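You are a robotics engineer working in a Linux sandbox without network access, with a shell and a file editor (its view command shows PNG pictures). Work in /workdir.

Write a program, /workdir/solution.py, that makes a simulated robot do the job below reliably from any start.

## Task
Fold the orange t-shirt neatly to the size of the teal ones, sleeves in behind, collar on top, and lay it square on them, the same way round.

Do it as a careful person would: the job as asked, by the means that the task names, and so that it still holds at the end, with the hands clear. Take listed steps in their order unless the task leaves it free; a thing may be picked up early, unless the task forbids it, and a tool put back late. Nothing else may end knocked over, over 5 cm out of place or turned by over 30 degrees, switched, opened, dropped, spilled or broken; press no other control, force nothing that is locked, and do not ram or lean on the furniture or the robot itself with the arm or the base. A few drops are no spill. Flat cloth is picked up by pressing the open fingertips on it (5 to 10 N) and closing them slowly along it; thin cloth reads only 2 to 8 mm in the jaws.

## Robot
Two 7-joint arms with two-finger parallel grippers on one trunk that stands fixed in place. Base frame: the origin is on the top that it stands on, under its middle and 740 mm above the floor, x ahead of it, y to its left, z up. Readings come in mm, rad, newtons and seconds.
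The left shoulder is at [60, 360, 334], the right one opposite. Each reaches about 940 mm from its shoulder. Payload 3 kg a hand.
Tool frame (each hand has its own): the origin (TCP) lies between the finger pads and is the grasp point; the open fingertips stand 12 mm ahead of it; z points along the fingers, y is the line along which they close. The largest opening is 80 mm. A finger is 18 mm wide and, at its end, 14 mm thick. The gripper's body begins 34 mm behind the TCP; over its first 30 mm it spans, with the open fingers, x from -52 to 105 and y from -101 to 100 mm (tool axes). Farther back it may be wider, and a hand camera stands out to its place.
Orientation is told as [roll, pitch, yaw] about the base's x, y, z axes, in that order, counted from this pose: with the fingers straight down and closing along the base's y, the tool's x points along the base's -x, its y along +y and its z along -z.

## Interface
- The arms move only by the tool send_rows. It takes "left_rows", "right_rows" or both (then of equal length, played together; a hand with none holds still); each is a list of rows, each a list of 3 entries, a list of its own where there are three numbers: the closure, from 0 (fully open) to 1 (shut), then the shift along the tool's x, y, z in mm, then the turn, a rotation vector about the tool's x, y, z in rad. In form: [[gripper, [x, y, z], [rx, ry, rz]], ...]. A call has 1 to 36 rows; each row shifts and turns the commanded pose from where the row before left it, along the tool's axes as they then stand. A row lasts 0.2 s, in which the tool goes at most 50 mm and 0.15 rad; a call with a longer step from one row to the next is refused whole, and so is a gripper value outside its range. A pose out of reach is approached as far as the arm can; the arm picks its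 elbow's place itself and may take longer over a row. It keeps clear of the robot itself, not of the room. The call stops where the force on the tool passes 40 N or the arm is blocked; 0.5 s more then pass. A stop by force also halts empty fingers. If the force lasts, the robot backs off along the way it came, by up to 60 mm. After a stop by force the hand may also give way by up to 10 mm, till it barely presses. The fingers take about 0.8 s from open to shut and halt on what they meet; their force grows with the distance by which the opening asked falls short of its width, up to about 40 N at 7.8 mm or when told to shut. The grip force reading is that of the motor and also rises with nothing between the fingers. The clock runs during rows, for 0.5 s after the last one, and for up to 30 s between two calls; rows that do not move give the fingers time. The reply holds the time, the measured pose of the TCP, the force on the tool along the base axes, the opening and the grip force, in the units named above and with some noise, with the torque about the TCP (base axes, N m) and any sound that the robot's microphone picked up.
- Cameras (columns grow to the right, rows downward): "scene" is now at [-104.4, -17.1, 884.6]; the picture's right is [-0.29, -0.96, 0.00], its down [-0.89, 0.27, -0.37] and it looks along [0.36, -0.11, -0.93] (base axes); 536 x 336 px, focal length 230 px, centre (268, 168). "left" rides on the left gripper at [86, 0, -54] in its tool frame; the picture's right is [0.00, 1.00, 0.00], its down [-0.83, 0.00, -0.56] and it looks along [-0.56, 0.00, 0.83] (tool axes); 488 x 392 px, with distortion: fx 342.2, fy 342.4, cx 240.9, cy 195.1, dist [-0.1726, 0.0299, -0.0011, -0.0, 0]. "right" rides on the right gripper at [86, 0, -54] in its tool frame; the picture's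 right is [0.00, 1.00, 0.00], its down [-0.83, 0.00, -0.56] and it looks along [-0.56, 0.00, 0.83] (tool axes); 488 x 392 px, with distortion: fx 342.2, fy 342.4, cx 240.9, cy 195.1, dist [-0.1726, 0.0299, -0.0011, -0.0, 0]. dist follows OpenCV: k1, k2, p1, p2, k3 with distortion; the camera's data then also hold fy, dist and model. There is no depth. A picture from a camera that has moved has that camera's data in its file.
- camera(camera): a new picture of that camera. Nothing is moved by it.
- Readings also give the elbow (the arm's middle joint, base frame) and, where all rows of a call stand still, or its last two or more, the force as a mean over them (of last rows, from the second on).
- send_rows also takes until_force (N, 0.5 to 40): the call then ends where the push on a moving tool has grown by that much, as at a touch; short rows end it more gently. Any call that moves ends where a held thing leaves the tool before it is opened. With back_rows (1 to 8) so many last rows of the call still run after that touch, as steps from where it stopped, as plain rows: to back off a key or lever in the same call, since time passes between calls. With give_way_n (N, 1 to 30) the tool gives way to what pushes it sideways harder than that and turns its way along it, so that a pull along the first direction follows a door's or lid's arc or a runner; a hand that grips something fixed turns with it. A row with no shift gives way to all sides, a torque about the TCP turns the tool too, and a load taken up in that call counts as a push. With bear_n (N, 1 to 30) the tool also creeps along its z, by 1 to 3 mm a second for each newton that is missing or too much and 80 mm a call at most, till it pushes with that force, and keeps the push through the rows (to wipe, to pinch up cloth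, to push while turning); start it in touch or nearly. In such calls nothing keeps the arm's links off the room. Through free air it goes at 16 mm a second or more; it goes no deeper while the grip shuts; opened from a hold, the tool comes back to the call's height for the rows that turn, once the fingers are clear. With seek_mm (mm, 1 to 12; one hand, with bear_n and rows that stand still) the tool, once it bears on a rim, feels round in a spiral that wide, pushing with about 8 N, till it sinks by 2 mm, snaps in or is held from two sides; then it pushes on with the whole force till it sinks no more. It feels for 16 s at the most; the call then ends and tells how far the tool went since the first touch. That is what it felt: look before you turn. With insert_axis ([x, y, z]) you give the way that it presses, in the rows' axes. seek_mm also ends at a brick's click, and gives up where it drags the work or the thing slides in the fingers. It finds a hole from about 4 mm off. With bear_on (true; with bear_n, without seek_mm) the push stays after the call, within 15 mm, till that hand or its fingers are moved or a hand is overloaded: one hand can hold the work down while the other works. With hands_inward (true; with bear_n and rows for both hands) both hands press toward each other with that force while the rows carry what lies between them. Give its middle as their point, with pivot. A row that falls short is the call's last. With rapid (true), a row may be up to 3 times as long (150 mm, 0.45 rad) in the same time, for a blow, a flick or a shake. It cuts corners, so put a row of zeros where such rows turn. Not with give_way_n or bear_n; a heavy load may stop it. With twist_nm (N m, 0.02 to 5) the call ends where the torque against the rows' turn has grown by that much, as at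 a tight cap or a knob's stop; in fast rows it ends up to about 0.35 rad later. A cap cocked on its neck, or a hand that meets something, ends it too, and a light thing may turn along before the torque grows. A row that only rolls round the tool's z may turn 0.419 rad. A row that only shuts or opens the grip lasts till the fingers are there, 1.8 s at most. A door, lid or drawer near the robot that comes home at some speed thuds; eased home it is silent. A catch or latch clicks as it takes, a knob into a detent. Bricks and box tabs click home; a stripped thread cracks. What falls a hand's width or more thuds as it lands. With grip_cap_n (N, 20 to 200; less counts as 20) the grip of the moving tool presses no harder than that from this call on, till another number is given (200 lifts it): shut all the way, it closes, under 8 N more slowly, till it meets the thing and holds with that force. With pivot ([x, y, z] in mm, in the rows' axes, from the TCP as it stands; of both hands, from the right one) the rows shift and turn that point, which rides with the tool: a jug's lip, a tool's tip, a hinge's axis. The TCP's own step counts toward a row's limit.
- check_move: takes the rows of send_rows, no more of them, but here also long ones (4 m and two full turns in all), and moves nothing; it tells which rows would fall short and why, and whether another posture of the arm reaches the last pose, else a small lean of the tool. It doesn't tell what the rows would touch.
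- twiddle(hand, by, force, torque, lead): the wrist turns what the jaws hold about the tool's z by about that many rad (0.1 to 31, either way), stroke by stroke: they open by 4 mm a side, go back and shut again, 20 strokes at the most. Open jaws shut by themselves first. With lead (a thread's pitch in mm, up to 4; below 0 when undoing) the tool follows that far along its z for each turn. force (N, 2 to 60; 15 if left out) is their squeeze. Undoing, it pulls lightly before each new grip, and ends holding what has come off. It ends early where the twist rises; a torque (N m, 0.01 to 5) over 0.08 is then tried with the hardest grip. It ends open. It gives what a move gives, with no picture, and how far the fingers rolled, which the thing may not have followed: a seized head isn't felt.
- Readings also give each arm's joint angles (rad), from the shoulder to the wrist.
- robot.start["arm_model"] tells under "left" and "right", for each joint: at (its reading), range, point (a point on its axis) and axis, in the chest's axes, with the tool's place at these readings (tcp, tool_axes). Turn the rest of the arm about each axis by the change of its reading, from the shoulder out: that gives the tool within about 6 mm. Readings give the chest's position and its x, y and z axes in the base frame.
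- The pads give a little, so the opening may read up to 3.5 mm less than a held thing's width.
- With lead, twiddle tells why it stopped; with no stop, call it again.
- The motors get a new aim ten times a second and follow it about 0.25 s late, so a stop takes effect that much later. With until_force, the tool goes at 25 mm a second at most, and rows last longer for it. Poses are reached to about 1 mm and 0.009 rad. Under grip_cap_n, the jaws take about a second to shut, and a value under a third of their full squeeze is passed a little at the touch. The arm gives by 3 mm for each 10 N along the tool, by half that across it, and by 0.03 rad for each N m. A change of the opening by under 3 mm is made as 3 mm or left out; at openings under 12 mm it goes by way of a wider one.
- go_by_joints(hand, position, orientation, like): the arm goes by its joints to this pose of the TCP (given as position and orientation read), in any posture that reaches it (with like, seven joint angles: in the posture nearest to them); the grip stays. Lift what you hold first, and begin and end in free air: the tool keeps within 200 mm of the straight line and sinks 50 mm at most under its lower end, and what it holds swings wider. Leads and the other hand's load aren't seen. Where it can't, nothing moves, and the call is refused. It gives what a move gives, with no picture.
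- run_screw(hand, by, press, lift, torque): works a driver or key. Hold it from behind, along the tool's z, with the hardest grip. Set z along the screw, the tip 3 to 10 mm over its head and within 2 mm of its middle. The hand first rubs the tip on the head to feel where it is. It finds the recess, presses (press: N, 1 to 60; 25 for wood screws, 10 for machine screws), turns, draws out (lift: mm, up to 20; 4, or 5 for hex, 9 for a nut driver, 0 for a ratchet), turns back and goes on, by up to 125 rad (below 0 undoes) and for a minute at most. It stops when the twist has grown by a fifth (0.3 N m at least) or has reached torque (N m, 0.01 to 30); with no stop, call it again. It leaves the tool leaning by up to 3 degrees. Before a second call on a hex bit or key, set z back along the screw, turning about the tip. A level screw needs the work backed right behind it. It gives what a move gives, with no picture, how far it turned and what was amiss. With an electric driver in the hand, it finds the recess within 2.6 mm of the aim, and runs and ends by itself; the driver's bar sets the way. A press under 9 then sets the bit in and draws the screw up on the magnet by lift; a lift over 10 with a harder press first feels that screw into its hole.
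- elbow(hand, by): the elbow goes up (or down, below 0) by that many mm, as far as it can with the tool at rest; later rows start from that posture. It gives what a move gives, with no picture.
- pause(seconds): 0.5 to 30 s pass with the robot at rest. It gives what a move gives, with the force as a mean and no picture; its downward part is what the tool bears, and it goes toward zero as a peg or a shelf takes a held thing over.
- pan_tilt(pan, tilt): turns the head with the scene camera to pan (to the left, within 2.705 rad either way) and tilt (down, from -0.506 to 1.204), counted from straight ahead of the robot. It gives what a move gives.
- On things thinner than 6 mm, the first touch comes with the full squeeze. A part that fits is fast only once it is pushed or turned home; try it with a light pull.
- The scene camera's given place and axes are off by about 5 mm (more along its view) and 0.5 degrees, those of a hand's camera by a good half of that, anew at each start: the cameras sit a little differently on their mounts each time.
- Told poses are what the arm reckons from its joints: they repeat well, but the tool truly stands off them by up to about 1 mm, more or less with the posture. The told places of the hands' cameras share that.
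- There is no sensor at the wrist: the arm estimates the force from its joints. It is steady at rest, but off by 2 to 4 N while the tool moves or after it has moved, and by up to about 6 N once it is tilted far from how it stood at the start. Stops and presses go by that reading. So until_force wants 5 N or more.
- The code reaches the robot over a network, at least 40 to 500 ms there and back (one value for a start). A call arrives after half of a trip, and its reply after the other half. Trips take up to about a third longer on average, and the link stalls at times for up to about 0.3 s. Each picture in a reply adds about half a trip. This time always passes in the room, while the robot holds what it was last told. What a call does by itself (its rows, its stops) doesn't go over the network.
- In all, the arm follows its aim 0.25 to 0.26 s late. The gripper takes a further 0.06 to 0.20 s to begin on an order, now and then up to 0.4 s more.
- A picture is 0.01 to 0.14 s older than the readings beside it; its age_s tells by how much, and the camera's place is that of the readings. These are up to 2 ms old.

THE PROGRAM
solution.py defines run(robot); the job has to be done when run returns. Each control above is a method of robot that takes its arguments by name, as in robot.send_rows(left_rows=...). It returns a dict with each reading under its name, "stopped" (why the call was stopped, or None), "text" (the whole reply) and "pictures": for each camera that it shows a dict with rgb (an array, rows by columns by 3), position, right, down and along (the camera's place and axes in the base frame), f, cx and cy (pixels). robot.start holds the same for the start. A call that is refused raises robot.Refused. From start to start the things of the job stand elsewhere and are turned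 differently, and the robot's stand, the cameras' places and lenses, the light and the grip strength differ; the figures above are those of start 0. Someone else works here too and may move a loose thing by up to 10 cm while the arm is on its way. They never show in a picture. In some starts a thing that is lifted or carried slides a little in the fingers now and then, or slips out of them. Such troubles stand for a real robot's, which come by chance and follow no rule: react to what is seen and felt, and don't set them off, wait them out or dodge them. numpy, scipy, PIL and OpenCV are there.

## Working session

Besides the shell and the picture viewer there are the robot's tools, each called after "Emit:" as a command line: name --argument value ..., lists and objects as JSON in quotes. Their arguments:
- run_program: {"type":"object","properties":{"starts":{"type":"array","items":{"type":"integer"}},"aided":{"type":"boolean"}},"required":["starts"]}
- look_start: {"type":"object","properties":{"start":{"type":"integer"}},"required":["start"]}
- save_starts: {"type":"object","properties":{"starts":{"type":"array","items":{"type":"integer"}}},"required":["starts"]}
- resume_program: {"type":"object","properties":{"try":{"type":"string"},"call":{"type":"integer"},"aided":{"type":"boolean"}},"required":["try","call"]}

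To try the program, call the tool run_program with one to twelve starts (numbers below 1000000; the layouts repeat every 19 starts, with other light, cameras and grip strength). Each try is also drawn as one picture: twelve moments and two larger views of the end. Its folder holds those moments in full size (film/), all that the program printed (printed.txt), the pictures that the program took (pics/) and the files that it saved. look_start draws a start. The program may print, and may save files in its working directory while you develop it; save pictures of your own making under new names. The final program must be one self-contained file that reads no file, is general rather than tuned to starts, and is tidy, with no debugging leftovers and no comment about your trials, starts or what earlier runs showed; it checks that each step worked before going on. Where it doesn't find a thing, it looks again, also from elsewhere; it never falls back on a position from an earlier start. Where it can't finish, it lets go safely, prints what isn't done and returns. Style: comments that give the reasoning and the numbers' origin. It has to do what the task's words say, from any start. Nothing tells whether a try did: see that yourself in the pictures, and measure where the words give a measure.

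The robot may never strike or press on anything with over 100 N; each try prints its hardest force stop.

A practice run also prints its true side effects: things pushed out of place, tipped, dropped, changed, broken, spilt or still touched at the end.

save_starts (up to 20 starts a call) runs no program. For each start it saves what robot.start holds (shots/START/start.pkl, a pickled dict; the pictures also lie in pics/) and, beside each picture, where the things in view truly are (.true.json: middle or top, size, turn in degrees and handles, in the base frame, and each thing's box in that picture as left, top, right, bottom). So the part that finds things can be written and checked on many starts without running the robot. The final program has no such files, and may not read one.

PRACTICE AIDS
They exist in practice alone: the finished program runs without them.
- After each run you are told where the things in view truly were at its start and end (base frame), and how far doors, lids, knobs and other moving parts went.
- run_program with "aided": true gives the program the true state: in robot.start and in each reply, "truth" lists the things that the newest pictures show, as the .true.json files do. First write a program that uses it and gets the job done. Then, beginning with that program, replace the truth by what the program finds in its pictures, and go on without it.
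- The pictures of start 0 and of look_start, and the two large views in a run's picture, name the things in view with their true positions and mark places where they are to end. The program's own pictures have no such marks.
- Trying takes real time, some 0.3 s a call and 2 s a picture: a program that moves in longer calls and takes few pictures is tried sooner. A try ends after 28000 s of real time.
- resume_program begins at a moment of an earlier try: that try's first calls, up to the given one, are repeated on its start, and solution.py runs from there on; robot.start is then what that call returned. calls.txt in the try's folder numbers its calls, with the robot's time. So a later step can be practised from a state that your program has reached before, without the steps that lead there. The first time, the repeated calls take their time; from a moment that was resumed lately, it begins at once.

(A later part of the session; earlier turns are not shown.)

View /tmp/m0.png

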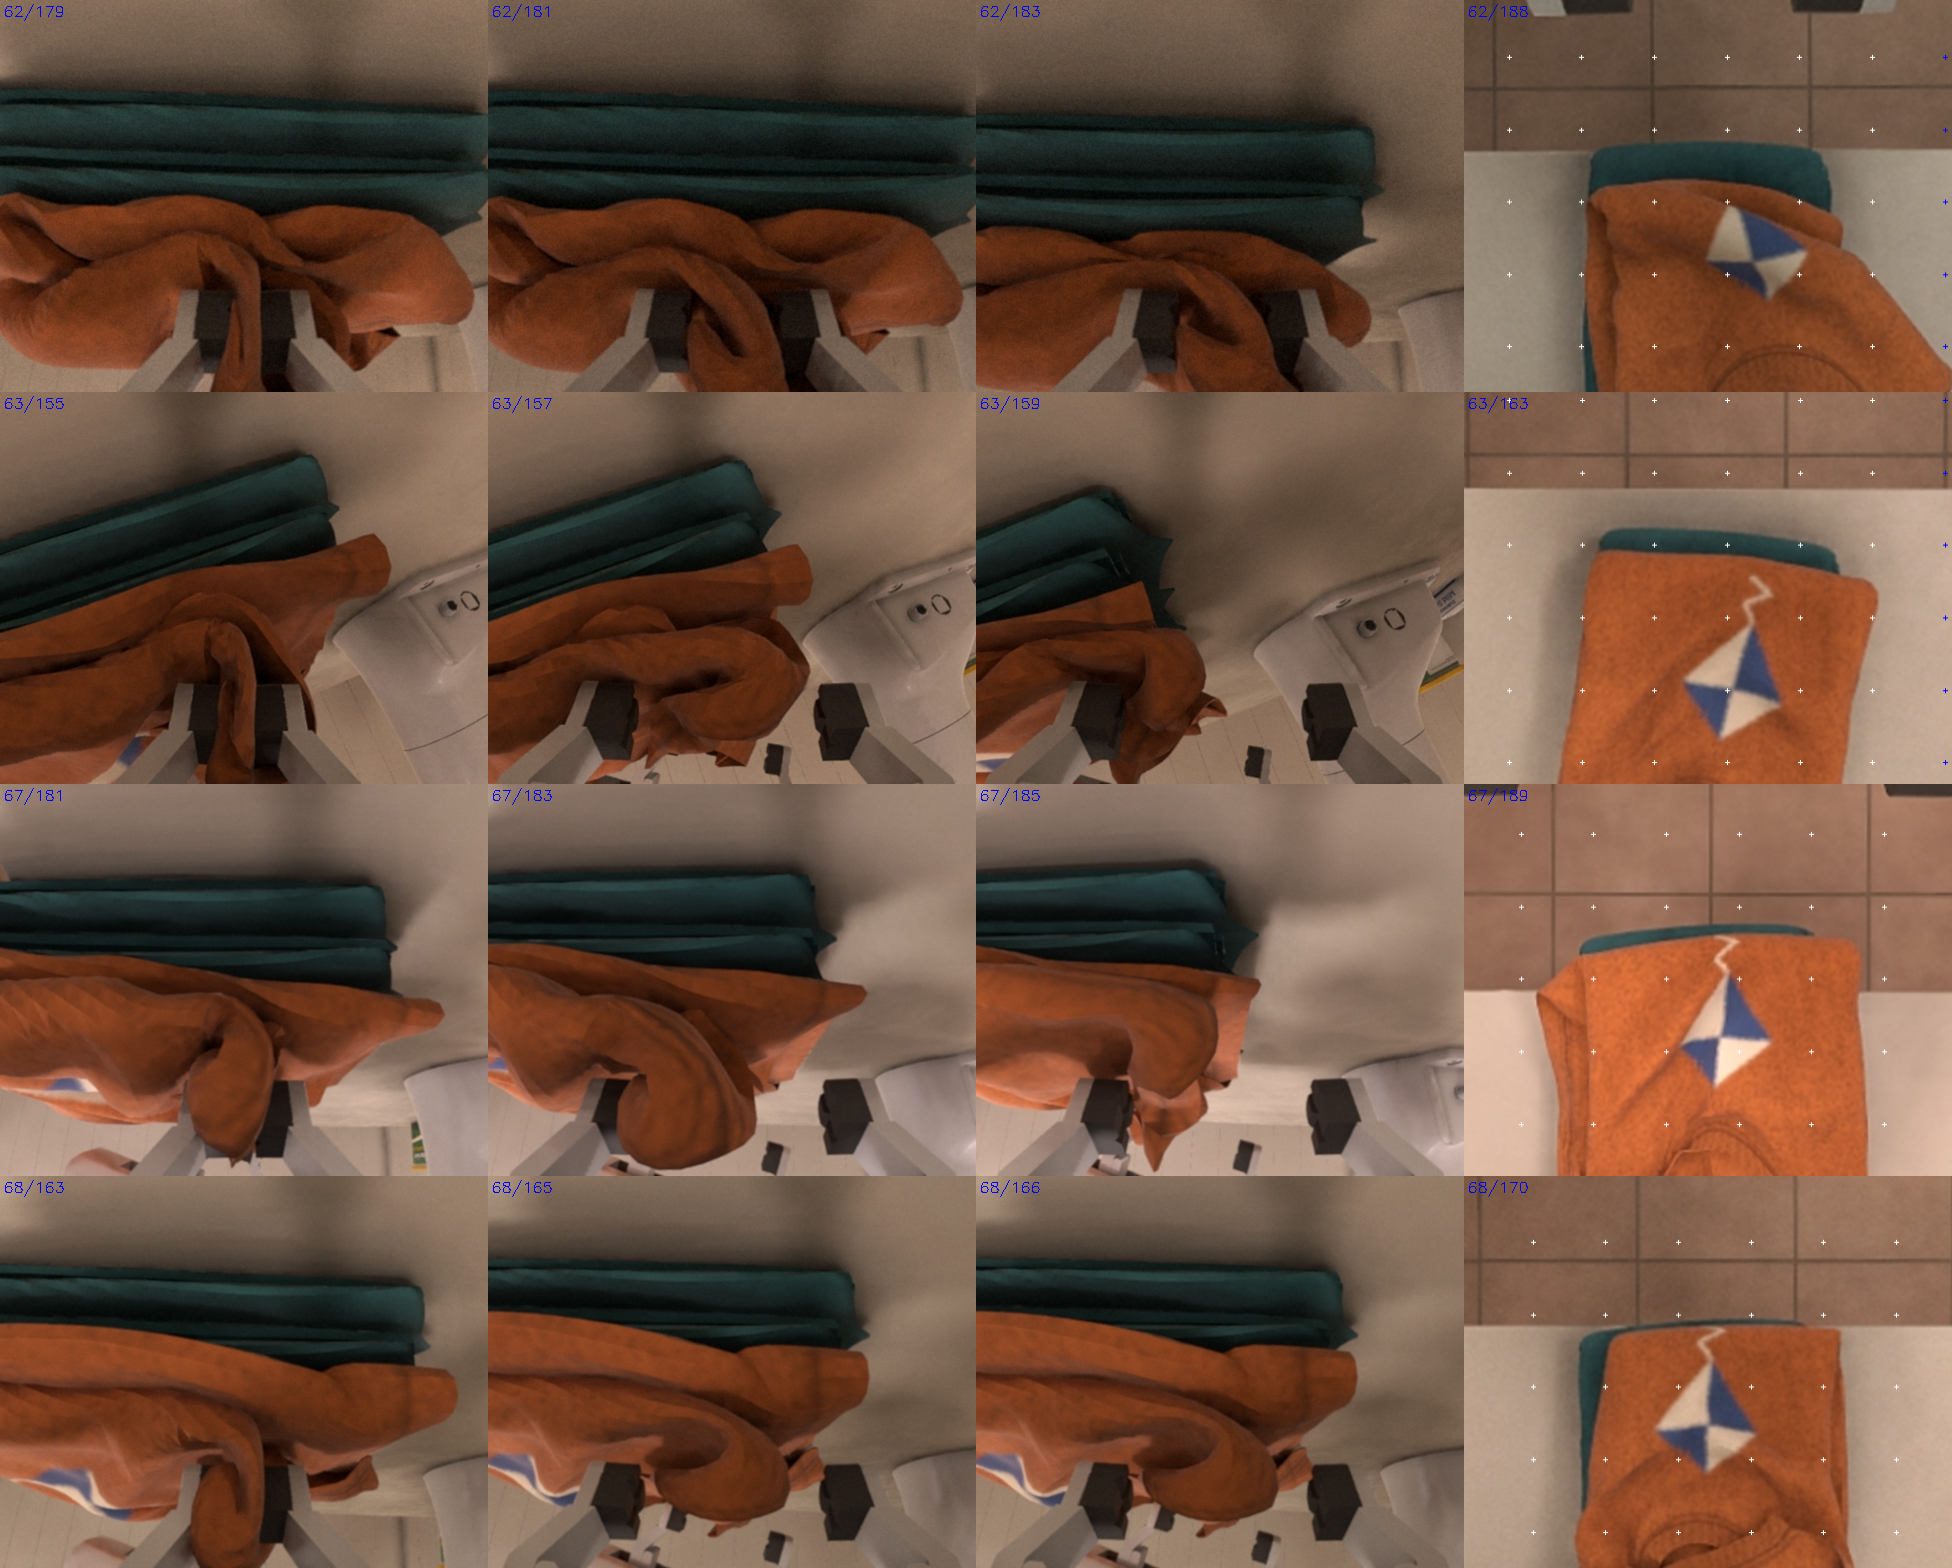

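```bash
cd /workdir/src; wc -l *.py; cat a_base.py
```

```text
   127 a_base.py
   222 b_see.py
   190 c_arms.py
  1344 core.py
   339 d_spread.py
   216 e_fold.py
   232 f_slide.py
    18 g_main.py
    17 t1.py
     8 t2.py
    22 t3.py
    21 t4.py
    24 t5.py
    27 t6.py
    17 t7.py
    11 t8.py
    39 t9.py
    29 z_dev.py
  2903 total
import heapq

import cv2
import numpy as np
from scipy import ndimage
from scipy.spatial.transform import Rotation

# Lengths are in mm and angles in rad, in the base frame. A hand's place is
# that of its fingertips, which stand 12 mm ahead of the TCP.
SIDE = {"left": 1, "right": -1}
SHOULDER = {"left": np.array([60.0, 360.0]), "right": np.array([60.0, -360.0])}
TIP = 12.0
DOWN = np.diag([-1.0, 1.0, -1.0])  # tool axes with the fingers straight down
CAMERA_OUT = -np.pi / 2           # times SIDE: the yaw in the middle of the wrist's range


class Trouble(Exception):
    """A step did not give what the next one needs."""


class Missed(Trouble):
    """A pinch failed before anything was lifted, so the step can begin anew."""


# ---------------------------------------------------------------- geometry

def vec(*values):
    return np.array(values, float)


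def norm(v):
    return float(np.linalg.norm(v))


def unit(v):
    return np.asarray(v, float) / max(norm(v), 1e-9)


def heading(v):
    return float(np.arctan2(v[1], v[0]))


def way(angle):
    return vec(np.cos(angle), np.sin(angle))


def left_of(v):
    return vec(-v[1], v[0])


def wrap(angle):
    return (angle + np.pi) % (2 * np.pi) - np.pi


def other(hand):
    return "right" if hand == "left" else "left"


def tool_axes(roll=0.0, pitch=0.0, yaw=0.0):
    return Rotation.from_euler("xyz", [roll, pitch, yaw]).as_matrix() @ DOWN


def lean(toward, angle):
    """The turn that tips the wrist over the fingertips toward a direction."""
    return Rotation.from_rotvec(angle * vec(*left_of(toward), 0)).as_matrix()


def posture(hand, tip, axes):
    """Joint angles with the elbow up, for a wrist that leans in the arm's plane.

    From the arm model: the last joints lie 219 mm behind the fingertips and
    88 mm aside; upper arm and forearm span 326.6 and 392.8 mm, and their
    offsets at the elbow add 0.255 and 0.467 rad.
    """
    wrist = vec(*tip) - 219 * axes[:, 2] - [*SHOULDER[hand], 334]
    swing = heading(wrist)
    tilt = np.arctan2(-axes[:2, 2] @ way(swing), -axes[2, 2])
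    out, up = norm(wrist[:2]) - 88 * np.cos(tilt), wrist[2] + 88 * np.sin(tilt)
    upper, fore, span = 326.6, 392.8, np.hypot(out, up)

    def corner(a, b, opposite):
        return np.arccos(np.clip((a * a + b * b - opposite ** 2) / (2 * a * b), -1, 1))

    q4 = np.pi + 0.467 - corner(upper, fore, span)
    q2 = np.pi / 2 - np.arctan2(up, out) - corner(upper, span, fore) - 0.255
    yaw = heading(-(lean(way(swing), -tilt) @ axes)[:, 0])
    q7 = wrap(SIDE[hand] * (yaw - swing) + np.pi / 4) - np.pi / 4
    return [float(q) for q in (-SIDE[hand] * swing, q2, 0, q4, 0, np.pi - q2 - q4 + tilt, q7)]


def eased(hand, tip, axes, toward=None, least=0.0):
    """Lean the wrist away from the shoulder till the elbow (stop: 3.04) and the wrist (stop: -0.4) have room."""
    if toward is None:
        toward = unit(vec(*tip[:2]) - SHOULDER[hand])
    for angle in np.arange(least, 0.8, 0.03):
        leaning = lean(toward, angle) @ axes
        joints = posture(hand, tip, leaning)
        if joints[3] < 2.92 and joints[5] > -0.15:
            break
    return leaning


def nearest_x(y):
    """The least x for a low hand at this y, leaning by 0.6 rad.

    The wrist, then 124 mm beyond the fingertips, has to stay 290 mm from the
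    shoulder; nearer than 115 mm the gripper's body would meet the head's mast.
    """
    return max(115.0, 60 + np.sqrt(max(290 ** 2 - (360 - abs(y)) ** 2, 0)) - 124)


def trail(height, length):
    """How far behind the hands the end of a dragged cloth lies.

    The hanging part is a catenary, held taut by the friction (0.3) of the part
    that lies.
    """
    lying = np.linspace(1, length, 400)
    a = 0.3 * lying
    i = np.argmin(abs(lying + np.sqrt(height ** 2 + 2 * a * height) - length))
    return lying[i] + a[i] * np.arccosh(1 + height / a[i])


def height_for(distance, length):
    return min(range(40, int(length), 5), key=lambda z: abs(trail(z, length) - distance))
```

```bash
cd /workdir/src; cat b_see.py
```

```text
# ------------------------------------------------------------------ seeing

CELL = 2.0                   # mm a cell in the views from above
CORNER = vec(-240.0, -800.0)  # base x, y of cell 0, 0; rows run along x
CELLS = (500, 830)


def project(picture, points):
    """Pixels of base-frame points; far outside the picture where it can't see them."""
    rays = points - np.asarray(picture["position"])
    depth = rays @ np.asarray(picture["along"])
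    x, y = (rays @ np.asarray(picture[k]) / np.maximum(depth, 1e-3) for k in ("right", "down"))
    r2 = np.minimum(x * x + y * y, 99)
    if "dist" in picture:
        k1, k2, p1, p2, k3 = picture["dist"]
        k = 1 + r2 * (k1 + r2 * (k2 + r2 * k3))
        x, y = (x * k + 2 * p1 * x * y + p2 * (r2 + 2 * x * x),
                y * k + 2 * p2 * x * y + p1 * (r2 + 2 * y * y))
    pixels = np.stack([picture["cx"] + picture["f"] * x,
                       picture["cy"] + picture.get("fy", picture["f"]) * y], -1)
    pixels[(depth < 1) | (r2 > (1.3 if "dist" in picture else 9))] = -1e4
    return pixels.astype(np.float32)


def sample(picture, places, height):
    """Colours of a 2-D array of x, y places at a height; black where unseen."""
    points = np.concatenate([places, np.full(places.shape[:-1] + (1,), float(height))], -1)
    pixels = project(picture, points)
    return cv2.remap(picture["rgb"], pixels[..., 0], pixels[..., 1], cv2.INTER_LINEAR).astype(np.float32)


def disc(radius):
    size = 2 * int(round(radius / CELL)) + 1
    return cv2.getStructuringElement(cv2.MORPH_ELLIPSE, (size, size))


def morph(mask, operation, radius):
    return cv2.morphologyEx(mask.astype(np.uint8), operation, disc(radius)) > 0


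def places_of(mask):
    return CORNER + CELL * np.argwhere(mask)


def at(grid, places):
    cells = np.rint((np.asarray(places) - CORNER) / CELL).astype(int)
    cells = np.clip(cells, 0, np.array(CELLS) - 1)
    return grid[cells[..., 0], cells[..., 1]]


PLACES = CORNER + CELL * np.moveaxis(np.indices(CELLS), 0, -1)


class Patch:
    """The largest piece of a mask, with its holes (a print, a shadow) filled."""

    def __init__(self, mask):
        labels, count = ndimage.label(morph(morph(mask, cv2.MORPH_OPEN, 2), cv2.MORPH_CLOSE, 3))
        self.area = 0.0
        self.mask = np.zeros(CELLS, bool)
        if not count:
            return
        self.mask = ndimage.binary_fill_holes(labels == 1 + np.argmax(np.bincount(labels.ravel())[1:]))
        self.points = places_of(self.mask)
        self.area = len(self.points) * CELL ** 2
        self.middle = self.points.mean(0)
        rings, _ = cv2.findContours(self.mask.astype(np.uint8), cv2.RETR_EXTERNAL, cv2.CHAIN_APPROX_NONE)
        ring = CORNER + CELL * max(rings, key=len)[:, 0, ::-1]
        if np.sum(ring[:, 0] * np.roll(ring[:, 1], -1) - ring[:, 1] * np.roll(ring[:, 0], -1)) < 0:
            ring = ring[::-1]
        ring = ndimage.gaussian_filter1d(ring, 1.0, axis=0, mode="wrap")
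        ring = np.vstack([ring, ring[:1]])
        run = np.r_[0, np.cumsum(np.linalg.norm(np.diff(ring, axis=0), axis=1))]
        even = np.arange(0, run[-1], CELL)
        self.outline = np.stack([np.interp(even, run, c) for c in ring.T], -1)  # anticlockwise

    def extreme(self, direction):
        return self.outline[np.argmax(self.outline @ direction)]

    def inward(self, place, radius=45):
        """From a place on the outline toward the cloth around it."""
        near = self.points[np.linalg.norm(self.points - place, axis=1) < radius]
        return unit(near.mean(0) - place)

    def corners(self, least=0.8):
        """Indices into the outline where it turns outward sharply, over 24 mm each way."""
        before = self.outline - np.roll(self.outline, 12, 0)
        after = np.roll(self.outline, -12, 0) - self.outline
        bend = wrap(np.arctan2(after[:, 1], after[:, 0]) - np.arctan2(before[:, 1], before[:, 0]))
        peak = ndimage.maximum_filter1d(bend, 21, mode="wrap")
        return np.flatnonzero((bend == peak) & (bend > least))


class Box:
    """The rectangle round a folded shirt; `top` points to its collar end.

    It is set by the way that most of the outline runs. Without a guess for
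    `top`, that is the short side with the notch and the sloping shoulders.
    """

    def __init__(self, patch, guess=None):
        along = np.roll(patch.outline, -5, 0) - np.roll(patch.outline, 5, 0)
        runs = np.exp(4j * np.arctan2(along[:, 1], along[:, 0]))
        mean = runs.mean()
        for _ in range(3):
            mean = runs[abs(np.angle(runs / mean)) < 1.0].mean()
        sides = [way(np.angle(mean) / 4 + k * np.pi / 2) for k in range(4)]

        def notched(top):
            reach = patch.points @ top
            return np.ptp(reach) - np.count_nonzero(reach > reach.max() - 20) / 10

        self.top = max(sides, key=notched if guess is None else lambda top: top @ guess)
        self.side = -left_of(self.top)
        ends = np.percentile(patch.points @ self.top, [0.2, 99.8])
        flanks = np.percentile(patch.points @ self.side, [0.5, 99.5])
        self.length, self.width = np.ptp(ends) + CELL, np.ptp(flanks) + CELL
        self.middle = ends.mean() * self.top + flanks.mean() * self.side
        self.fill = patch.area / (self.length * self.width)

    def corners(self):
        return np.array([self.middle + i * self.length / 2 * self.top + j * self.width / 2 * self.side
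                         for i, j in ((1, 1), (1, -1), (-1, -1), (-1, 1))])

    def outside(self, place):
        """How far a place lies outside the rectangle (below 0: inside)."""
        offset = np.asarray(place) - self.middle
        return np.maximum(abs(offset @ self.top) - self.length / 2, abs(offset @ self.side) - self.width / 2)


class View:
    """A picture laid flat at one height and sorted by colour.

    Ratios of the channels hardly change with the light. In logs of red to green
    and green to blue, the table has about 0.15, 0.1, the floor 0.3, 0.2, the
    orange cloth 0.65, 0.6 and the teal cloth -0.4, 0.
    """

    def __init__(self, picture, height=3.0):
        self.picture = picture
        self.rgb = sample(picture, PLACES, height)
        self.seen = morph(self.rgb.max(-1) > 0, cv2.MORPH_ERODE, 4)
        red, green, blue = np.moveaxis(np.log(cv2.GaussianBlur(self.rgb, (0, 0), 0.6) + 4), -1, 0)
        self.warmth = red - blue
        self.light = green
        self.orange = self.seen & (red - green > 0.42) & (self.warmth > 0.8)
        self.teal = self.seen & (red - green < -0.14) & (green - blue > -0.15)
        self.blue = self.seen & (self.warmth < -0.15) & (green - blue < -0.15)

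    def kite(self, cloth):
        """The print on the chest: its place, and the way to the hem if its tail shows.

        The kite's two blue panes have about 900 mm2; its thin white tail
        runs from 45 to 75 mm below their middle.
        """
        hull = np.zeros(CELLS, np.uint8)
        cv2.fillConvexPoly(hull, cv2.convexHull(np.argwhere(cloth.mask)[:, ::-1].astype(np.int32)), 1)
        blue = places_of(morph(self.blue & (hull > 0), cv2.MORPH_OPEN, 2))
        if len(blue) < 25:
            return None, None
        middle = blue.mean(0)
        distance = np.linalg.norm(PLACES - middle, axis=-1)
        pale = cv2.morphologyEx(-self.warmth, cv2.MORPH_TOPHAT, disc(6)) > 0.2
        tail = places_of(pale & morph(cloth.mask, cv2.MORPH_ERODE, 4) & (distance > 44) & (distance < 85))
        return middle, unit(tail.mean(0) - middle) if len(tail) > 8 else None

    def far_edge(self):
        """Where the table ends ahead, and whether it ends in free air.

        The robot stands square to the table, so the edge is a step that most of
        a row shows: to the warmer floor, or else to the shade at a wall's foot.
        """
        x = PLACES[:, 0, 0]
        plain = (self.seen & ~morph(self.orange | self.teal, cv2.MORPH_DILATE, 8)
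                 & (abs(PLACES[..., 1]) < 330) & (PLACES[..., 0] > 230))
        both = plain[:-6] & plain[6:]
        rows = np.flatnonzero(both.sum(1) > 80)

        def step(grid):
            return np.array([np.median((grid[r + 6] - grid[r])[both[r]]) for r in rows])

        warmer, darker = step(self.warmth), -step(self.light)
        free = warmer.max() > 0.1
        rise = warmer if free else darker
        strong = np.flatnonzero(rise > 0.6 * rise.max())
        return float(np.mean(x[rows[strong[strong < strong[0] + 8]] + 3])), bool(free)


def stitching(view, cloth):
    """How plainly a line of stitches runs 9 to 24 mm inside each point of the outline.

    Cuffs and the hem have one, folds do not. The darkness of the line against
    its two sides is averaged over 44 mm of the outline.
    """
    along = np.roll(cloth.outline, -5, 0) - np.roll(cloth.outline, 5, 0)
    along /= np.linalg.norm(along, axis=1, keepdims=True) + 1e-9
    depths = np.arange(5.0, 29.0)
    inside = cloth.outline[:, None] + depths[None, :, None] * (along @ [[0, 1], [-1, 0]])[:, None]
    red = np.log(sample(view.picture, inside, 3)[..., 0] + 4)
    line = np.minimum(red[:, :-8], red[:, 8:]) - red[:, 4:-4]
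    line = ndimage.maximum_filter1d(np.clip(line, -0.1, 0.12), 3, axis=1)
    return ndimage.uniform_filter1d(line, 22, axis=0, mode="wrap").max(1)


def collar(cloth, near_y):
    """The middle between the collar's peaks on a flat shirt, its turn, and the misfit.

    The profile is the flat shirt's: peaks 52 mm from the middle, the neck 13 mm
    and the shoulder seams, 125 mm out, 38 mm below them.
    """
    far = np.where(cloth.mask, PLACES[..., 0], -999).max(0)
    across = np.arange(-84.0, 85.0, CELL)
    profile = -np.interp(abs(across), [0, 20, 38, 51, 62, 125], [13, 12, 7, 0, 12, 38])
    fits = []
    for y in np.arange(near_y - 30, near_y + 31, CELL):
        seen = np.interp(y + across, PLACES[0, :, 1], far) - profile
        for slope in np.arange(-0.24, 0.25, 0.02):
            x = np.median(seen - slope * across)
            fits.append((np.minimum(abs(seen - slope * across - x), 25).mean(), x, y, slope))
    misfit, x, y, slope = min(fits)
    return vec(x, y), -np.arctan(slope), misfit
```

```bash
cd /workdir/src; cat c_arms.py
```

```text
# ------------------------------------------------------------------ moving

class Arms:
    """Turns waypoints into rows and keeps track of what the hands were told."""

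    def __init__(self, robot):
        self.robot = robot
        self.last = robot.start
        self.aim = {hand: self.pose(hand) for hand in SIDE}
        self.told = {hand: self.gap(hand) if self.gap(hand) > 20 else 0.0 for hand in SIDE}
        self.trim = {}  # how far a camera is off its told place, along its right and down

    def pose(self, hand):
        axes = tool_axes(*self.last[hand + "_orientation"])
        return vec(*self.last[hand + "_position"]) + TIP * axes[:, 2], axes

    def gap(self, hand):
        return self.last[hand + "_finger_gap"]

    def holds(self, hand):
        """Shut on nothing the jaws read 0; on one fold of this cloth, over 1 mm."""
        return self.told[hand] == 0 and 0.6 < self.gap(hand) < 20

    def picture(self, camera):
        picture = dict(self.robot.camera(camera=camera)["pictures"][camera])
        shift = self.trim.get(camera, vec(0, 0)) @ [picture["right"], picture["down"]]
        picture["position"] = picture["position"] + shift
        return picture

    def _steps(self, ways, pace):
        """Cut waypoints (tip, axes, opening, least rows; None keeps) into rows."""
        now = {hand: (*self.aim[hand], self.told[hand]) for hand in ways}
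        steps = {hand: [] for hand in ways}
        for points in zip(*ways.values()):
            count, legs = 1, {}
            for hand, point in zip(ways, points):
                *goal, least = (list(point) + [None] * 3)[:4]
                tip, axes, opening = (old if new is None else new for old, new in zip(now[hand], goal))
                tip = vec(*tip)
                turn = Rotation.from_matrix(now[hand][1].T @ axes).as_rotvec()
                count = max(count, least or 1, norm(tip - now[hand][0]) / pace, norm(turn) / 0.14)
                legs[hand] = (now[hand], tip, turn, opening)
                now[hand] = (tip, axes, opening)
            count = int(np.ceil(count))
            for hand, ((tip0, axes0, opening0), tip, turn, opening) in legs.items():
                for part in np.arange(1, count + 1) / count:
                    steps[hand].append((tip0 + (tip - tip0) * part,
                                        axes0 @ Rotation.from_rotvec(turn * part).as_matrix(),
                                        opening0 + (opening - opening0) * part))
        return steps

    def _rows(self, hand, steps):
        tip0, axes0 = self.aim[hand]
        rows = []
        for tip, axes, opening in steps:
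            shift = tip - TIP * axes[:, 2] - (tip0 - TIP * axes0[:, 2])
            rows.append([float(np.clip(1 - opening / 80, 0, 1)), (axes0.T @ shift).tolist(),
                         Rotation.from_matrix(axes0.T @ axes).as_rotvec().tolist()])
            tip0, axes0 = tip, axes
        return rows

    def can(self, ways):
        steps = self._steps(ways, 1e4)
        reply = self.robot.check_move(**{hand + "_rows": self._rows(hand, s[:36]) for hand, s in steps.items()})
        return "every row is in reach" in reply["text"]

    def move(self, ways, pace=44, slack=12):
        """Follow the waypoints of one hand or both, at `pace` mm a row."""
        steps = self._steps(ways, pace)
        while any(steps.values()):
            part = {hand: s[:36] for hand, s in steps.items()}
            steps = {hand: s[36:] for hand, s in steps.items()}
            self.last = self.robot.send_rows(**{hand + "_rows": self._rows(hand, s) for hand, s in part.items()})
            miss = max(norm(self.pose(hand)[0] - s[-1][0]) for hand, s in part.items())
            for hand, s in part.items():
                self.aim[hand], self.told[hand] = s[-1][:2], s[-1][2]
            if self.last["stopped"] or miss > slack:
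                for hand in part:
                    self.aim[hand] = self.pose(hand)
                raise Trouble(self.last["stopped"] or "a hand fell short of its goal")

    def carry(self, ways, pace=36):
        self.move(ways, pace, slack=25)
        if not all(self.holds(hand) for hand in ways):
            raise Trouble("the cloth slipped out of the fingers")

    def jump(self, hand, tip, axes):
        """Go through free air by the joints, into the elbow-up posture."""
        tip = vec(*tip)
        try:
            self.last = self.robot.go_by_joints(
                hand=hand, position=(tip - TIP * axes[:, 2]).tolist(),
                orientation=Rotation.from_matrix(axes @ DOWN).as_euler("xyz").tolist(),
                like=posture(hand, tip, axes))
        except self.robot.Refused:
            return False
        there = norm(self.pose(hand)[0] - tip) < 10
        self.aim[hand] = (tip, axes) if there else self.pose(hand)
        return there

    def park(self, hand):
        """Out to the hand's own side, clear of the other arm and of its camera's view."""
        tip = vec(440, SIDE[hand] * 480, 320)
        if norm(self.pose(hand)[0] - tip) > 20:
            self.jump(hand, tip, tool_axes(yaw=-SIDE[hand] * 0.5))

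    def grips(self, hand, place, across, yaw):
        """Tool axes that close level along a direction at a place, nearest to a yaw first."""
        found = []
        for turned in (heading(across) - np.pi / 2, heading(across) + np.pi / 2):
            toward = left_of(across) * np.sign(left_of(across) @ (place - SHOULDER[hand]))
            axes = eased(hand, (*place, 40), tool_axes(yaw=turned), toward)
            joints = posture(hand, (*place, 0), axes)
            # The camera stands out 105 mm, 66 mm behind the fingertips: it has to
            # clear the table and the head's mast.
            camera = vec(*place, 0) + 105 * axes[:, 0] - 66 * axes[:, 2]
            if joints[3] < 3.0 and camera[2] > 22 and axes[2, 2] < -0.8 and -3.0 < joints[6] < 1.7:
                found.append((abs(wrap(turned - yaw)) + 9 * (norm(camera[:2]) < 110), axes))
        return [axes for _, axes in sorted(found, key=lambda pair: pair[0])]

    def hover(self, hand, place, across, yaw=None, turns=(0, 0.35, -0.35, 0.7, -0.7, 1.1, -1.1, 1.57)):
        """Bring a hand over a place, closing along a direction or as near to it as it can."""
        yaw = SIDE[hand] * CAMERA_OUT if yaw is None else yaw
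        for turn in turns:
            for axes in self.grips(hand, place, way(heading(across) + turn), yaw):
                if self.jump(hand, (*place, 130), axes) and self.can({hand: [((*place, 0),)]}):
                    return
        raise Trouble("the %s hand can't reach the cloth there" % hand)

    def yielding(self, ways, pace=44):
        """A move in touch with the cloth, where a stop by force does no harm."""
        try:
            self.move(ways, pace)
        except Trouble:
            pass

    def press(self, places, opening, floor=0.0):
        """From above: set the open fingertips on the cloth with 5 to 10 N.

        The arm gives 3 mm for 10 N, so a goal level with the table presses about
        right; where the force has not risen the hand goes a little deeper.
        """
        level = {hand: floor + 1 + 9 * abs(self.aim[hand][1][2, 0]) + opening / 2 * abs(self.aim[hand][1][2, 1])
                 for hand in places}
        self.move({hand: [((*p, level[hand] + 50), None, opening), ((*p, level[hand] + 14),)]
                   for hand, p in places.items()})
        free = {hand: self.last[hand + "_ft_force"][2] for hand in places}
        self.yielding({hand: [((*p, level[hand]), None, None, 3), (None,)] for hand, p in places.items()})
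        for _ in range(2):
            light = {hand: self.last[hand + "_ft_force"][2] - free[hand] < 3 for hand in places}
            if any(light.values()) and not self.last["stopped"]:
                self.yielding({hand: [(self.aim[hand][0] - [0, 0, 2 * light[hand]],), (None,)] for hand in places})

    def shut(self, hands):
        for _ in range(3):  # a stop by force halts the fingers, so they are told again
            self.yielding({hand: [(None, None, 0.0)] for hand in hands})
            if max(self.gap(hand) for hand in hands) < 16:
                break
        if not all(self.holds(hand) for hand in hands):
            raise Missed("a pinch came up empty")

    def pinch(self, places, opening, floor=0.0):
        self.press(places, opening, floor)
        self.shut(places)

    def scoop(self, hand, place, inward, opening, floor=0.0):
        """Pinch an edge with the inner finger standing still, so that it pins the cloth."""
        self.press({hand: place}, opening, floor)
        self.yielding({hand: [(self.aim[hand][0] + [*((opening / 2 - 6) * inward), -1], None, 12.0, 5),
                              (None, None, 0.0)]})
        if self.last["stopped"] or not self.holds(hand):
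            self.shut([hand])

    def rise(self, hand, first=()):
        """Leave the table straight upward; an arm that is blocked lifts its elbow and tries again."""
        for _ in range(3):
            tip, axes = first[-1] if first else self.aim[hand]
            top = vec(*tip[:2], 130)
            self.yielding({hand: [*first, ((*tip[:2], max(tip[2], 75)),), (top, eased(hand, top, axes))]})
            if self.pose(hand)[0][2] > 100:
                return
            self.last, first = self.robot.elbow(hand=hand, by=120), ()
        raise Trouble("the %s arm is stuck" % hand)

    def let_go(self, hands, opening=44.0):
        """Open, and rise clear of the cloth, a little toward each hand's own side."""
        self.yielding({hand: [(None, None, opening)] for hand in hands})
        self.move({hand: [(self.aim[hand][0] + [10, SIDE[hand] * 20, 90], None, opening)] for hand in hands}, slack=40)
```

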